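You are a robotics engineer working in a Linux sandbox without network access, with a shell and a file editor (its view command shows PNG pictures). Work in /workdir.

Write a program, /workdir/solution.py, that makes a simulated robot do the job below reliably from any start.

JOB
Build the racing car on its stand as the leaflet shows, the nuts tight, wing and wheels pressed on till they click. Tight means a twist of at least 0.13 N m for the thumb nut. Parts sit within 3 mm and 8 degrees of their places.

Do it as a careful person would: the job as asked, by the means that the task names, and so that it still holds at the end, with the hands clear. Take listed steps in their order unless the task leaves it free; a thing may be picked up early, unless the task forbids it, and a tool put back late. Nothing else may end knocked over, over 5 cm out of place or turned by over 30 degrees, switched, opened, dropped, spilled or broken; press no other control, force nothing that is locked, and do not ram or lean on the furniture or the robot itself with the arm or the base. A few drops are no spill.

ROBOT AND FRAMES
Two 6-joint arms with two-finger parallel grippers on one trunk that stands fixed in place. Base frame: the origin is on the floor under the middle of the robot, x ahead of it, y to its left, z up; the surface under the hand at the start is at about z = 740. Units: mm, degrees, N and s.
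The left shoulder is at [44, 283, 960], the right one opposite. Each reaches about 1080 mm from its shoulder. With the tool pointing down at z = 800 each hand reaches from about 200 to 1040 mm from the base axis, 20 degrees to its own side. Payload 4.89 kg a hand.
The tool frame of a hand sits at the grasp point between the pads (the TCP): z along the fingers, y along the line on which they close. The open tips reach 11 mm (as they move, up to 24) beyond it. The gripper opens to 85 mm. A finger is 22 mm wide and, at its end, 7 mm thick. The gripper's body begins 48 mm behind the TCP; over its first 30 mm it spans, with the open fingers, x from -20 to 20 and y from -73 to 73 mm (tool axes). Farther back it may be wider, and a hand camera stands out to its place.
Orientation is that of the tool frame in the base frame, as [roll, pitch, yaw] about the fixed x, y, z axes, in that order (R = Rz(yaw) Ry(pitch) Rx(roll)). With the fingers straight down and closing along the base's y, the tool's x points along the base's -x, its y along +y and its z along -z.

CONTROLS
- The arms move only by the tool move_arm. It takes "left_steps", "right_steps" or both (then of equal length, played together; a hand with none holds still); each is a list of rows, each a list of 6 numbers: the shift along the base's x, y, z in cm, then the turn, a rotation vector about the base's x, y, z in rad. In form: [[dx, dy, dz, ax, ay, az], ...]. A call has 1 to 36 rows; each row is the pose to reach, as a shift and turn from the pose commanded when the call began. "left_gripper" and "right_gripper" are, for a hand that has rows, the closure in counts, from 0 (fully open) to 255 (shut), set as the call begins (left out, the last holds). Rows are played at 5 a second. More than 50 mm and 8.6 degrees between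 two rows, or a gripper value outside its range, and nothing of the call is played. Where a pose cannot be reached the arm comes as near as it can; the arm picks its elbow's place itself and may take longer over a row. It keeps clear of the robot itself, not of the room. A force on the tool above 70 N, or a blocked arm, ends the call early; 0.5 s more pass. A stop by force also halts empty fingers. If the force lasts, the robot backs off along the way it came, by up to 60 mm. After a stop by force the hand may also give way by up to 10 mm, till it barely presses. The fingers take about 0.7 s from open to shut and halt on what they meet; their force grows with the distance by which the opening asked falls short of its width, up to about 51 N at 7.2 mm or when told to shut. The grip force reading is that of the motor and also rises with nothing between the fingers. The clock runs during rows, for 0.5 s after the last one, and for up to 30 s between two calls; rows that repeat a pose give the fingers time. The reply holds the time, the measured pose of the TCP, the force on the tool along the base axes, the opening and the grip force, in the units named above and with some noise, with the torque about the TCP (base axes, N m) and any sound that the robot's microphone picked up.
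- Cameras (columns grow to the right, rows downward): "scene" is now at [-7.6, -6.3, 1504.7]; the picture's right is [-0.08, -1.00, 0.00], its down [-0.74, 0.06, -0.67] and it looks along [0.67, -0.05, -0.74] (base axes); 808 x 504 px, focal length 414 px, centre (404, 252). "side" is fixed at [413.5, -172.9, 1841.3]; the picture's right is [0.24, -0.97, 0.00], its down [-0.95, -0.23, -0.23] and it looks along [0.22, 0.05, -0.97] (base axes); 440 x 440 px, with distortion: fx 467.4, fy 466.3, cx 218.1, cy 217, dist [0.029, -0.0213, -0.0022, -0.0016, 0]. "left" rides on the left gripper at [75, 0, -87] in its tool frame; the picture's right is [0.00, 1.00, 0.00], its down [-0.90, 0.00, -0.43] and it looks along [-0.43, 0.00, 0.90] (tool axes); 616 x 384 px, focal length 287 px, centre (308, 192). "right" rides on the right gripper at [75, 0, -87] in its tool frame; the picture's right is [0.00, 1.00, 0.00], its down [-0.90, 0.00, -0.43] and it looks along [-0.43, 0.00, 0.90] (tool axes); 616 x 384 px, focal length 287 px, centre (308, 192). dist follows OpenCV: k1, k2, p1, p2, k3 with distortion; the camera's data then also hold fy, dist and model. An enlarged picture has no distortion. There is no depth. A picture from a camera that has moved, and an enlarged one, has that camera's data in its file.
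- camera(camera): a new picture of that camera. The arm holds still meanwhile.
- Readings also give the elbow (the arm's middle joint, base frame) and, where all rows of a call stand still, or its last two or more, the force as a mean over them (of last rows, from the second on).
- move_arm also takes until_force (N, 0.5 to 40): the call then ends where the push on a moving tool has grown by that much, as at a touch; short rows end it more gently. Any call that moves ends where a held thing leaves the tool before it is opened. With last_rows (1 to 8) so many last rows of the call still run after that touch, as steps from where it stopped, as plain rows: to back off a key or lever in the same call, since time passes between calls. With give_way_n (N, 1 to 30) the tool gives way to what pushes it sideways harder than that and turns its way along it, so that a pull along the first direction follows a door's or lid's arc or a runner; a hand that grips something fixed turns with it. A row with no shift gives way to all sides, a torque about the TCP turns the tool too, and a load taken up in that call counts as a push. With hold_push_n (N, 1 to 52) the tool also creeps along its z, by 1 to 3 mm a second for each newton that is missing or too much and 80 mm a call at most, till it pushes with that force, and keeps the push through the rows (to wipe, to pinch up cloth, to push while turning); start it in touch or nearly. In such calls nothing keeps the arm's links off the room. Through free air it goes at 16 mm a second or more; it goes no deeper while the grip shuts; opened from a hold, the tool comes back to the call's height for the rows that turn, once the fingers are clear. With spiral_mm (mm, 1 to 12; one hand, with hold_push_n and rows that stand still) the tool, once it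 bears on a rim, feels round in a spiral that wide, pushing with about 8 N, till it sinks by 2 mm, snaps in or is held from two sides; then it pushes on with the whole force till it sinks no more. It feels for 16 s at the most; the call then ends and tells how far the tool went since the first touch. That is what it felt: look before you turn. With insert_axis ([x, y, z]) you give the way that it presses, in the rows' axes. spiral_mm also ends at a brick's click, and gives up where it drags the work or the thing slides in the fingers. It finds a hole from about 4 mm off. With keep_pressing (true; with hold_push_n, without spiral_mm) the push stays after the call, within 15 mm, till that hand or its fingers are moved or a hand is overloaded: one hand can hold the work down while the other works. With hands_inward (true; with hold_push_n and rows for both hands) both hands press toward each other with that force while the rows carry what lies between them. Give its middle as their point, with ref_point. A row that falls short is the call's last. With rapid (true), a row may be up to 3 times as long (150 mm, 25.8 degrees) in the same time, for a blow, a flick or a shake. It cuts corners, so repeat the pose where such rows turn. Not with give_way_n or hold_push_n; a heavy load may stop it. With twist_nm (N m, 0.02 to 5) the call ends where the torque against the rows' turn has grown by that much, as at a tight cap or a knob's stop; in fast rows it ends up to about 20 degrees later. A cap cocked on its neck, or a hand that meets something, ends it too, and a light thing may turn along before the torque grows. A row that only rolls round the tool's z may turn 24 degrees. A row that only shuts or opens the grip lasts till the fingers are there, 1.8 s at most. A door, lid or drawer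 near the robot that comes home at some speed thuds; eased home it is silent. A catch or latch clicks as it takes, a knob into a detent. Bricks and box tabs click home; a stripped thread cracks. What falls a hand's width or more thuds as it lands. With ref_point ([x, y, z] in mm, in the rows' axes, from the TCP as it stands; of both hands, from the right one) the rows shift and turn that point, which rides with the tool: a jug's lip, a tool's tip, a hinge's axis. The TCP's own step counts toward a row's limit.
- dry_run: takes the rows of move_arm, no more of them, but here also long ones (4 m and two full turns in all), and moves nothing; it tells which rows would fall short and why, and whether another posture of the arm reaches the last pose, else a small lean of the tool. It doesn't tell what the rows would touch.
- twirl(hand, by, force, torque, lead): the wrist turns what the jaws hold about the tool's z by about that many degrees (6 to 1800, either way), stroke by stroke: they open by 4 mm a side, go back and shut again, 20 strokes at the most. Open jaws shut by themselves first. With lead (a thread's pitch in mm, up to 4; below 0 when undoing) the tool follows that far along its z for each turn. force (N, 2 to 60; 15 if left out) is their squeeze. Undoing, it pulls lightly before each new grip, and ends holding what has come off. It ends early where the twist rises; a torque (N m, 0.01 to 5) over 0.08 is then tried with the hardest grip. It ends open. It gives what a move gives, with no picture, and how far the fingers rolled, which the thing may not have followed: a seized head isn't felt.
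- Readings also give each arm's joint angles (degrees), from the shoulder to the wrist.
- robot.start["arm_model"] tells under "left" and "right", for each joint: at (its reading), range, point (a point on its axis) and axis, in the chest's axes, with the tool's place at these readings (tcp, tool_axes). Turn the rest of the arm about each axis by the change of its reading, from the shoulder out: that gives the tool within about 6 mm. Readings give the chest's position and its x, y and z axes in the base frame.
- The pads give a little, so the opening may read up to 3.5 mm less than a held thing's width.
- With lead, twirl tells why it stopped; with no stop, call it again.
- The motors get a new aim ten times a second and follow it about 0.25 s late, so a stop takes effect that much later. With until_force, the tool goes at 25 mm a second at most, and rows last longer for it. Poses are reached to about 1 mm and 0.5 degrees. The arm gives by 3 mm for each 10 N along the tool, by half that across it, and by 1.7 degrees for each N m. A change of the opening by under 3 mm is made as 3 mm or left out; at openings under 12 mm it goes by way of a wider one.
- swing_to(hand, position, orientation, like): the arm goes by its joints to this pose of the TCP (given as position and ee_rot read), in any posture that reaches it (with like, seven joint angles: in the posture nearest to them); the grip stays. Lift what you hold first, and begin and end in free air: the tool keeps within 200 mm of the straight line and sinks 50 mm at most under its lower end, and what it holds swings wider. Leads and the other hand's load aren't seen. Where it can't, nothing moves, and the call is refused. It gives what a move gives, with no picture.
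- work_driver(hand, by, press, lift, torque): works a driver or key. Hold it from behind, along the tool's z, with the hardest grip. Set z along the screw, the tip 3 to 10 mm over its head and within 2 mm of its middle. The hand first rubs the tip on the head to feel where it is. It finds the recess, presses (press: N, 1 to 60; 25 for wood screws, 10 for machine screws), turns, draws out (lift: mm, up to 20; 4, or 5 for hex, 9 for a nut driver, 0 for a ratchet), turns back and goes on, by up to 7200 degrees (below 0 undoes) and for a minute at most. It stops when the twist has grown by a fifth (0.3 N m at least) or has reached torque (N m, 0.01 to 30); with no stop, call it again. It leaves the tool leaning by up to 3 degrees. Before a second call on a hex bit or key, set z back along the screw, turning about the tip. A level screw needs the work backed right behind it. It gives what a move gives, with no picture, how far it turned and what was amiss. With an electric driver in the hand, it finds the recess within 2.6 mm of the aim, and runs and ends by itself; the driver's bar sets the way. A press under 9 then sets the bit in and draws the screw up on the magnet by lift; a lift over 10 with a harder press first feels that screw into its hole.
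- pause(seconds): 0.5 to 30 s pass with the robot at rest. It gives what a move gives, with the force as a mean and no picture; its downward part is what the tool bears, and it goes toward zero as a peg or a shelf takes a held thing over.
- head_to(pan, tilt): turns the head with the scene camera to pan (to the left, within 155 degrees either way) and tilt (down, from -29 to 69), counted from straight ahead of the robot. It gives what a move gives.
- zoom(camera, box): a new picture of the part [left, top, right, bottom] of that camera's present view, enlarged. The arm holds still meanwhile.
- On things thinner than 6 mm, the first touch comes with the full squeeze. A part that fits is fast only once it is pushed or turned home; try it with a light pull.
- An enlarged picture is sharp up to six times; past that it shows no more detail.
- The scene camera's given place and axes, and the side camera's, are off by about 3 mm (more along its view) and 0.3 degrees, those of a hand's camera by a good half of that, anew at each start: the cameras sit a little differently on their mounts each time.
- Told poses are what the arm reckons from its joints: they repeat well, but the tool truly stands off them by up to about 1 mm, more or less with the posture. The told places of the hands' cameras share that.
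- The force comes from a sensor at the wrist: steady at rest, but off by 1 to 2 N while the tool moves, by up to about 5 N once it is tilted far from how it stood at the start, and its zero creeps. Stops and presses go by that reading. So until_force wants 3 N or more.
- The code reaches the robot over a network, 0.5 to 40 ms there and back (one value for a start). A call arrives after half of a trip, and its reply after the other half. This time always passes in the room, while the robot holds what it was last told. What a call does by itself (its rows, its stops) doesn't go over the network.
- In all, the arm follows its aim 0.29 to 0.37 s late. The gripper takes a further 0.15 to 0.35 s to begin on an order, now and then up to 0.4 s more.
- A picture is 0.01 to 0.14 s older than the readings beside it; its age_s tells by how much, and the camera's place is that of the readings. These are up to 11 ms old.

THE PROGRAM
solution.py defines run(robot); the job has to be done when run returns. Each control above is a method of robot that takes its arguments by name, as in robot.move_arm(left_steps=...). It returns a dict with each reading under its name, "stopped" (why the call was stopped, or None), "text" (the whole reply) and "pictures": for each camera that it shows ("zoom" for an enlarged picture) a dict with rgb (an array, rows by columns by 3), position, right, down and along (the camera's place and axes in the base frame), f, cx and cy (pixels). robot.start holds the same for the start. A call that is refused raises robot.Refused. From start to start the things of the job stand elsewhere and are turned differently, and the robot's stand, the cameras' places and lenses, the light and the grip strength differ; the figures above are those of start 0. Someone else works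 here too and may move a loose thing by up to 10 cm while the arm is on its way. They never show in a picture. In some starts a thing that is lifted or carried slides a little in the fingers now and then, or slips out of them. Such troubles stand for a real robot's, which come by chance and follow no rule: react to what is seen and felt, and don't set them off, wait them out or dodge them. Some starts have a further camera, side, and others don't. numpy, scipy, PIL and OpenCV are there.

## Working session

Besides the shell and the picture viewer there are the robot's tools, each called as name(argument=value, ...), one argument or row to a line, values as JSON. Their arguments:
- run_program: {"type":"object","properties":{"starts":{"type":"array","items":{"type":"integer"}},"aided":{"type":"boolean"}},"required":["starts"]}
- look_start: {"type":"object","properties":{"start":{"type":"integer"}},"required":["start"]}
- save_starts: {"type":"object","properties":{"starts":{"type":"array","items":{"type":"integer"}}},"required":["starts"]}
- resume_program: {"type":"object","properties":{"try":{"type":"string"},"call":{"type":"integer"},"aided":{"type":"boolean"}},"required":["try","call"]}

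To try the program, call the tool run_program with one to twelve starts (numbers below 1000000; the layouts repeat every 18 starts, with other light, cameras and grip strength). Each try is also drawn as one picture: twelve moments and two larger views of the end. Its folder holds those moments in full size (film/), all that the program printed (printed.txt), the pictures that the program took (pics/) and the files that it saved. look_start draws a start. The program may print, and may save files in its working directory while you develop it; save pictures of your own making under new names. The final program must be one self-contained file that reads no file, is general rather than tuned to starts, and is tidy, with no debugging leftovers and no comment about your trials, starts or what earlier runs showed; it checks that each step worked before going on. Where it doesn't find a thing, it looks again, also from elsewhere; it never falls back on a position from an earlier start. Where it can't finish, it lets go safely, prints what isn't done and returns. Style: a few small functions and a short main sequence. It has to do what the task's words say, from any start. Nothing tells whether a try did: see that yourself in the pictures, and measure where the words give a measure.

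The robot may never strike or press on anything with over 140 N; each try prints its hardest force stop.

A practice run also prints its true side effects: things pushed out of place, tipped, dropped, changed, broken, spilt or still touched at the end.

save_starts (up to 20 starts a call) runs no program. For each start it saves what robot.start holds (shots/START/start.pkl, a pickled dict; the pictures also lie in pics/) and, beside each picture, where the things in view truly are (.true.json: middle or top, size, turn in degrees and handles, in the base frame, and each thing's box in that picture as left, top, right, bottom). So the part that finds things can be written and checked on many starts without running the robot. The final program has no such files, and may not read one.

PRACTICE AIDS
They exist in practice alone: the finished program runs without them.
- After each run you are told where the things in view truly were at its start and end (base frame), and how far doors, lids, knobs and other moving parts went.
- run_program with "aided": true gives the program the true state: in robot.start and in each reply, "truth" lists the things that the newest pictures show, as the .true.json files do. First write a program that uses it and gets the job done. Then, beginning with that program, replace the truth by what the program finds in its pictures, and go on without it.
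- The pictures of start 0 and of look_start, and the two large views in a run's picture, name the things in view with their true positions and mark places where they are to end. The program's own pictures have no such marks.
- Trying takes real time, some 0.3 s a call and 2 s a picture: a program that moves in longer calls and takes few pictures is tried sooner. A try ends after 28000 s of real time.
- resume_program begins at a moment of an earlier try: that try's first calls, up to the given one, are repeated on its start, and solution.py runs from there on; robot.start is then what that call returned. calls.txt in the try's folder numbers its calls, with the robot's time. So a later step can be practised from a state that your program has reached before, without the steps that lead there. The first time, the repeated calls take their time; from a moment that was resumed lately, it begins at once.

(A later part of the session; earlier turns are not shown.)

```bash
cd /workdir && ls && wc -l src/*
```

```text
dev
pics
runs
shots
solution.py
src
start0
  176 src/a_geometry.py
  113 src/b_models.py
  305 src/c_vision.py
  169 src/d_motion.py
  130 src/e_parts.py
  231 src/f_bench.py
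  224 src/g_finding.py
  385 src/h_steps.py
 1733 total
```

```bash
cd /workdir && cat src/a_geometry.py src/b_models.py
```

```text
"""Builds the racing car on its stand, step by step as its leaflet shows.

Poses are 4x4 matrices; units are mm, degrees and N. Every thing is modelled as a few convex solids. The same
models serve to find things by colour, to measure their poses by their edges, and to keep the hands clear of them.
"""
from contextlib import suppress
from dataclasses import dataclass
from functools import cache, cached_property
from itertools import chain, islice, product

import cv2
import numpy as np
from scipy.spatial.transform import Rotation


# ---------------------------------------------------------------- poses and solids

def shift(x=0.0, y=0.0, z=0.0):
    pose = np.eye(4)
    pose[:3, 3] = x, y, z
    return pose


def turn(axes, angles):
    pose = np.eye(4)
    pose[:3, :3] = Rotation.from_euler(axes, angles, degrees=True).as_matrix()
    return pose


def nudge(step):
    """The pose of a shift and a rotation vector (rad)."""
    pose = shift(*step[:3])
    pose[:3, :3] = Rotation.from_rotvec(step[3:]).as_matrix()
    return pose


def inverse(pose):
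    return np.linalg.inv(pose)


def apply(pose, points):
    return np.asarray(points, float) @ pose[:3, :3].T + pose[:3, 3]


def heading(pose):
    return np.degrees(np.arctan2(pose[1, 0], pose[0, 0]))


def gap(a, b):
    """The shift and the rotation vector that lead from pose a to pose b."""
    return b[:3, 3] - a[:3, 3], Rotation.from_matrix(b[:3, :3] @ a[:3, :3].T).as_rotvec()


def apart(a, b):
    """The distance and the angle between two poses."""
    move, spin = gap(a, b)
    return np.linalg.norm(move), np.degrees(np.linalg.norm(spin))


def unit(vectors):
    return vectors / np.maximum(np.linalg.norm(vectors, axis=-1, keepdims=True), 1e-9)


class Solid:
    """A convex outline swept along an axis. With low == high it is a mark on a face that looks along `facing`."""

    def __init__(self, outline, low, high, axis="z", colour=None, edges=True, facing=1):
        outline = np.array(outline, float)
        self.outline = outline[cv2.convexHull(outline.astype(np.float32), returnPoints=False).ravel()]
        self.low, self.high = sorted((low, high))
        self.roll, self.colour, self.edges, self.facing = ("xyz".index(axis) + 1) % 3, colour, edges, facing
        sides = np.roll(self.outline, -1, 0) - self.outline
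        self.lengths = np.linalg.norm(sides, axis=1)
        self.along = self.place(unit(sides), 0)
        self.outward = self.place(unit(sides[:, ::-1] * [1, -1]), 0)
        self.up = self.place(np.zeros((1, 2)), 1)[0]
        self.corners = np.vstack([self.place(self.outline, self.low), self.place(self.outline, self.high)])
        self.least, self.most = self.corners.min(0), self.corners.max(0)

    def place(self, flat, height):
        return np.roll(np.c_[flat, np.broadcast_to(height, len(flat))], self.roll, axis=1)

    def beyond(self, other, eye):
        """Whether it lies on a side of another solid that is turned away from the eye."""
        return ((self.least > other.most - 0.01) & (eye < self.least)
                | (self.most < other.least + 0.01) & (eye > self.most)).any()

    def planes(self):
        normals = np.vstack([self.outward, self.up, -self.up])
        return np.c_[normals, (normals @ self.corners.T).max(1)]

    def edge_samples(self, spacing):
        """Rows of a point, the edge's direction, the normals of both faces, and whether the edge is sharp."""
        rows, flat = [], self.low == self.high
        ends = np.cumsum(self.lengths)
        count = max(int(ends[-1] / spacing), 12)
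        for run in (np.arange(count) + 0.5) * ends[-1] / count:
            i = np.searchsorted(ends, run)
            foot = self.corners[i] + self.along[i] * (run - ends[i] + self.lengths[i])
            if flat:
                rows.append([*foot, *self.along[i], *self.up * self.facing, *self.up * self.facing, 1])
            else:
                rows.append([*foot, *self.along[i], *self.outward[i], *-self.up, 1])
                rows.append([*foot + self.up * (self.high - self.low), *self.along[i], *self.outward[i], *self.up, 1])
        for i, rise in product(range(len(ends)), np.arange(spacing / 2, self.high - self.low, spacing)):
            a, b = self.outward[i - 1], self.outward[i]
            rows.append([*self.corners[i] + self.up * rise, *self.up, *a, *b, a @ b < 0.75])
        return rows


def rounded(u0, u1, v0, v1, radius, steps=4):
    arc = np.linspace(0, np.pi / 2, steps + 1)
    middles = ((u1 - radius, v1 - radius), (u0 + radius, v1 - radius), (u0 + radius, v0 + radius),
               (u1 - radius, v0 + radius))
    points = [(u + radius * np.cos(a + k * np.pi / 2), v + radius * np.sin(a + k * np.pi / 2))
              for k, (u, v) in enumerate(middles) for a in arc]
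    return np.unique(np.round(points, 3), axis=0)


def box(x0, x1, y0, y1, z0, z1, colour=None, radius=0.0, **options):
    return Solid(rounded(*sorted((x0, x1)), *sorted((y0, y1)), radius), z0, z1, "z", colour, **options)


def rod(axis, u, v, radius, low, high, colour=None, **options):
    """A cylinder; u and v are the two coordinates that follow its axis in the order x, y, z."""
    outline = rounded(u - radius, u + radius, v - radius, v + radius, radius, 4 if radius < 6 else 7)
    return Solid(outline, low, high, axis, colour, **options)


class Model:
    """The shape of a thing in its own frame; its main body comes first."""

    def __init__(self, *solids, spacing=1.5):
        self.solids, self.spacing = solids, spacing
        self.bodies = [s for s in solids if s.high > s.low]
        planes = [s.planes() for s in self.bodies]
        self.planes = np.vstack(planes).astype(np.float32)
        self.first = np.cumsum([0] + [len(p) for p in planes[:-1]])
        self.corners = np.vstack([s.corners for s in self.bodies])
        self.low, self.high = self.corners.min(0), self.corners.max(0)
        self.middle, self.reach = (self.low + self.high) / 2, np.linalg.norm(self.high - self.low) / 2

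    @cached_property
    def edges(self):
        return np.array([row for s in self.solids if s.edges for row in s.edge_samples(self.spacing)])

    @cached_property
    def points(self):
        return np.vstack([self.corners[::2], [row[:3] for s in self.bodies for row in s.edge_samples(7)]])

    def distance(self, points):
        """How far points lie outside the model at least; below zero inside."""
        heights = points.astype(np.float32) @ self.planes[:, :3].T - self.planes[:, 3]
        return np.maximum.reduceat(heights, self.first, axis=1).min(1)

    def hides(self, eye, points):
        """Which points lie behind the model as seen from the eye."""
        rays = (points - eye).astype(np.float32)
        slope = rays @ self.planes[:, :3].T + np.float32(1e-6)
        cross = (self.planes[:, 3] - 0.05 - self.planes[:, :3] @ eye).astype(np.float32) / slope
        enter = np.maximum.reduceat(np.where(slope < 0, cross, 0), self.first, axis=1)
        leave = np.minimum.reduceat(np.where(slope > 0, cross, 1), self.first, axis=1)
        return ((np.minimum(leave, 1) - enter) * np.linalg.norm(rays, axis=1)[:, None] > 0.3).any(1)


def collide(one, pose_one, other, pose_other, margin):
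    """Whether two models come nearer to each other than the margin."""
    if np.linalg.norm(apply(pose_one, one.middle) - apply(pose_other, other.middle)) > one.reach + other.reach + margin:
        return False
    relative = inverse(pose_other) @ pose_one
    for source, target, pose in ((one, other, relative), (other, one, inverse(relative))):
        points = apply(pose, source.points)
        points = points[((points > target.low - margin) & (points < target.high + margin)).all(1)]
        if len(points) and target.distance(points).min() < margin:
            return True
    return False


# ---------------------------------------------------------------- the kit

BOTH = (-1, 1)


def pocket(x, y, half_x, half_y, top):
    """A walled recess on the deck for a part of this half length and half width."""
    a, b = half_x + 0.45, half_y + 0.45
    rims = [box(x - a - w, x + a + w, y - b - w, y + b + w, z, z) for w, z in
            ((3.1, top), (3.1, 43), (0, 43), (0, top - 1.15))]
    ends = [box(x + s * (a + 0.1), x + s * (a + 3), y - b - 3, y + b + 3, 43, top - 1.15, edges=False) for s in BOTH]
    sides = [box(x - a, x + a, y + s * (b + 0.1), y + s * (b + 3), 43, top - 1.15, edges=False) for s in BOTH]
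    return rims + ends + sides


def labels(x0, x1, half_y, z0, z1, colour):
    """Patches of a colour on both sides of a part."""
    return [Solid(rounded(z0, z1, x0, x1, 0), s * half_y, s * half_y, "y", colour, facing=s) for s in BOTH]


def axle_unit(s):
    """Gearbox, tower, hubs, shock absorbers and axles at the front (-1) or the rear (1)."""
    solids = [box(s * 88.3, s * 111.4, -17.6, 17.6, 43, 67.4, "dark", 2),
              box(s * 91.1, s * 108.8, -49.8, 49.8, 43, 47.1, "dark", 1),
              box(s * 111.8, s * 114.3, -30.8, 30.8, 63.5, 87.4, "dark"),
              box(s * 97, s * 103, -47, 47, 53, 65, edges=False)]
    for t in BOTH:
        solids += [box(s * 93, s * 106.9, t * 46.5, t * 55.4, 44.1, 66.6, "dark", 2),
                   box(s * 108, s * 111, t * 31, t * 52, 62, 67.4, edges=False),
                   rod("y", 55.9, s * 100, 3, t * 55.4, t * 70.5), rod("z", s * 100.1, t * 11, 1.65, 67.7, 67.7)]
    return solids


# The chassis's frame lies on the table under the middle of the stand, with x towards the car's rear.
STUDS = ((-73, 24), (45, 24))
CHASSIS = Model(
    box(-87.8, 87.8, -45.6, 45.6, 40, 43, "dark", 3), box(-136.7, -87.8, -22.8, 22.8, 40, 43, "dark", 2),
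    box(87.8, 114, -22.8, 22.8, 40, 43, edges=False), box(114.2, 129.8, -29, 29, 86.5, 89.8, "dark", 1),
    *pocket(-14, 24, 48, 17, 49.8), *pocket(-56, -25, 17, 8, 49.8), *pocket(-12, -25, 15, 11, 49.8),
    *pocket(28, -25, 15, 13, 49.8), *pocket(70, 0, 13, 22, 55.8), *axle_unit(-1), *axle_unit(1),
    rod("z", 69, -37, 6.45, 43, 58.6), *[rod("z", x, y, 4.1, 43, 64.9) for x, y in STUDS],
    *[rod("z", x, y, 1.95, 64.9, 76) for x, y in STUDS], *[rod("z", 124, s * 22, 2.75, 89.8, 100) for s in BOTH],
    *[rod("z", -128, s * 15, 2.75, 43, 66) for s in BOTH], spacing=2.5)
STAND = Model(box(-60.4, 60.4, -48, 48, 0, 8), box(-47, 47, -36, 36, 8, 40), box(-35, 35, -54.5, 54.5, 28, 42.5))
LEAFLET = Model(Solid([(0, 180), (265, 325), (265, 327), (0, 374)], -210, 210, "y", "white"), spacing=8)
RACK = Model(box(-38, 38, -24, 42, -36, -22))
BLOCK = Model(rod("z", 0, 0, 27, -8, 2), rod("z", 0, 0, 9, 2, 14))

# A part's frame has the chassis's axes once the part is in place.
CONTROLLER = Model(box(-14.95, 14.95, -12.9, 12.9, 0, 14, "dark", 1.5),
                   *[box(-13.65, 13.65, k * 3.84 - 0.9, k * 3.84 + 0.9, 14, 22.75, "red") for k in range(-3, 4)])
RECEIVER = Model(box(-14.85, 14.85, -10.85, 10.85, 0, 18.45, "yellow", 1.5),
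                 box(8.5, 13.6, -8.55, 8.55, 18.75, 18.75, "dark"), box(-12, 5.1, -8.55, 8.55, 18.5, 18.5, "white"))
SERVO = Model(box(-16.95, 16.95, -7.9, 7.9, 0, 27.5, "purple", 1.5), rod("z", -8, 0, 5.3, 27.5, 31, "dark"),
              box(-22.9, -2.9, -3.1, 3.1, 31, 33.3, "white", 2.8), *labels(-12.1, 12.1, 7.9, 10.9, 22, "metal"))
MOTOR = Model(rod("y", 13, 0, 13.05, -13.8, 13.8, "green"), rod("y", 13, 0, 4.2, -22, 22),
              *[rod("y", 13, 0, 12.9, s * 13.8, s * 20.65, "metal") for s in BOTH])
BATTERY = Model(box(-47.8, 47.8, -16.85, 16.85, 0, 21.9, "white", 2),
                *[box(s * 7.4, s * 36.6, -16.85, 16.85, 21.9, 21.9, "blue") for s in BOTH],
                *labels(-36.6, -7.4, 16.85, 1.5, 21.9, "blue"), *labels(7.4, 36.6, 16.85, 1.5, 21.9, "blue"))
STRAP = Model(box(-66, 66, -8, 8, 0, 3.2, "orange", 3), box(-21.8, 21.8, -5.8, 5.8, 3.2, 14.5, "orange", 1.5),
              *[rod("z", s * 59, 0, 2.55, 3.2, 3.2) for s in BOTH])
NUT = Model(rod("z", 0, 0, 9.3, 2.9, 12.9, "yellow"),
            *[rod("z", 0, 0, 9.3, z, z, "brass", edges=False) for z in (2.9, 12.9)], rod("z", 0, 0, 6, 0, 2.9, "brass"),
            rod("z", 0, 0, 2.2, 12.95, 12.95), rod("z", 0, 0, 2.2, -0.05, -0.05, facing=-1), spacing=1.0)
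AERIAL = Model(rod("z", 0, 0, 3, 0, 16), rod("z", 0, 0, 4.9, 16, 34, "dark"),
               rod("z", 0, 0, 1.9, 34, 112, "pink"), rod("z", 0, 0, 2.5, 112, 120, "dark"))
WING = Model(box(-17, 15, -52, 52, 0, 4, "white"), box(-14.8, 14.7, -4.85, 4.85, 4, 16, "white", 1),
             Solid([(0, 15), (4, 15), (12, 27.6), (9, 27.6)], -52, 52, "y", "white"),
             *[Solid([(0, -17), (7.2, -17), (20.1, 6.1), (20.1, 29), (0, 29)], s * 52, s * 55, "y", "red")
               for s in BOTH], *[rod("z", 0, s * 22, 3.1, 4, 4) for s in BOTH])
BUMPER = Model(box(-10, 10, -46, 46, 0, 16.35, "grey", 9), *[rod("z", 0, s * 15, 3.2, 16.4, 16.4) for s in BOTH])
WHEEL = Model(rod("y", 0, 0, 27.7, -10.3, 10.3, "dark"), rod("y", 0, 0, 25.9, -11.9, 11.9, "dark"),
              rod("y", 0, 0, 18.9, -11.95, -11.95, "yellow", facing=-1), rod("y", 0, 0, 18.9, 11.95, 11.95, "dark"))


# ---------------------------------------------------------------- the gripper

WIDEST = 85.2
CAMERA = shift(75, 0, -87) @ turn("zy", (90, -25.5))
# The camera's case, the plug and the wrist, with room to spare.
BULK = Model(box(40, 102, -24, 24, -125, -76), box(-58, -30, -21, 21, -127, -77), rod("z", 0, 0, 44, -305, -96))


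def tip(opening):
    """How far the finger tips reach beyond the tool's origin."""
    return np.sqrt(57.5 ** 2 - (opening / 2 - 5.5) ** 2) - 33


@cache
def gripper(opening):
    inner, end, shut = opening / 2, tip(opening), 1 - opening / WIDEST
    knuckle = (70 - 8 * shut ** 2, -92 + 25 * shut)
    solids = [Solid([(-20, -48), (20, -48), (43, -80), (43, -100), (-43, -100), (-43, -80)], -20, 20, "x"),
              rod("z", 0, 0, 38, -205, -98), box(-54, -30, -17, 17, -123, -81), box(30, 70, -6, 6, -127, -100)]
    for s in BOTH:
        links = [(inner, end - 38), (inner + 13, end - 37), (inner + 31, end - 44), (knuckle[0] + 1, knuckle[1] + 4),
                 (knuckle[0] - 5, knuckle[1] - 5), (14, -86), (8, -80)]
        solids += [box(-11, 11, s * inner, s * (inner + 7.5), end - 37.5, end),
                   box(-7.5, 7.5, s * (inner + 7), s * (inner + 13.5), end - 40, end - 6),
                   Solid([(s * y, z) for y, z in links], -17, 17, "x")]
    return Model(*solids)


def pads(opening):
    """The edges of both finger tips that the hand's camera sees."""
    inner, end = opening / 2, tip(opening)
    face = [(end - 37.5, -11), (end - 37.5, 11), *rounded(end - 20, end, -11, 11, 3.6)]
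    flanks = [rounded(*sorted((s * (inner + 1.45), s * (inner + 6.65))), end - 37.45, end - 3.6, 0) for s in BOTH]
    return Model(*[Solid(face, s * inner, s * (inner + 1.45), "y") for s in BOTH],
                 *[Solid(flank, 11, 11, "x") for flank in flanks], spacing=0.7)
```

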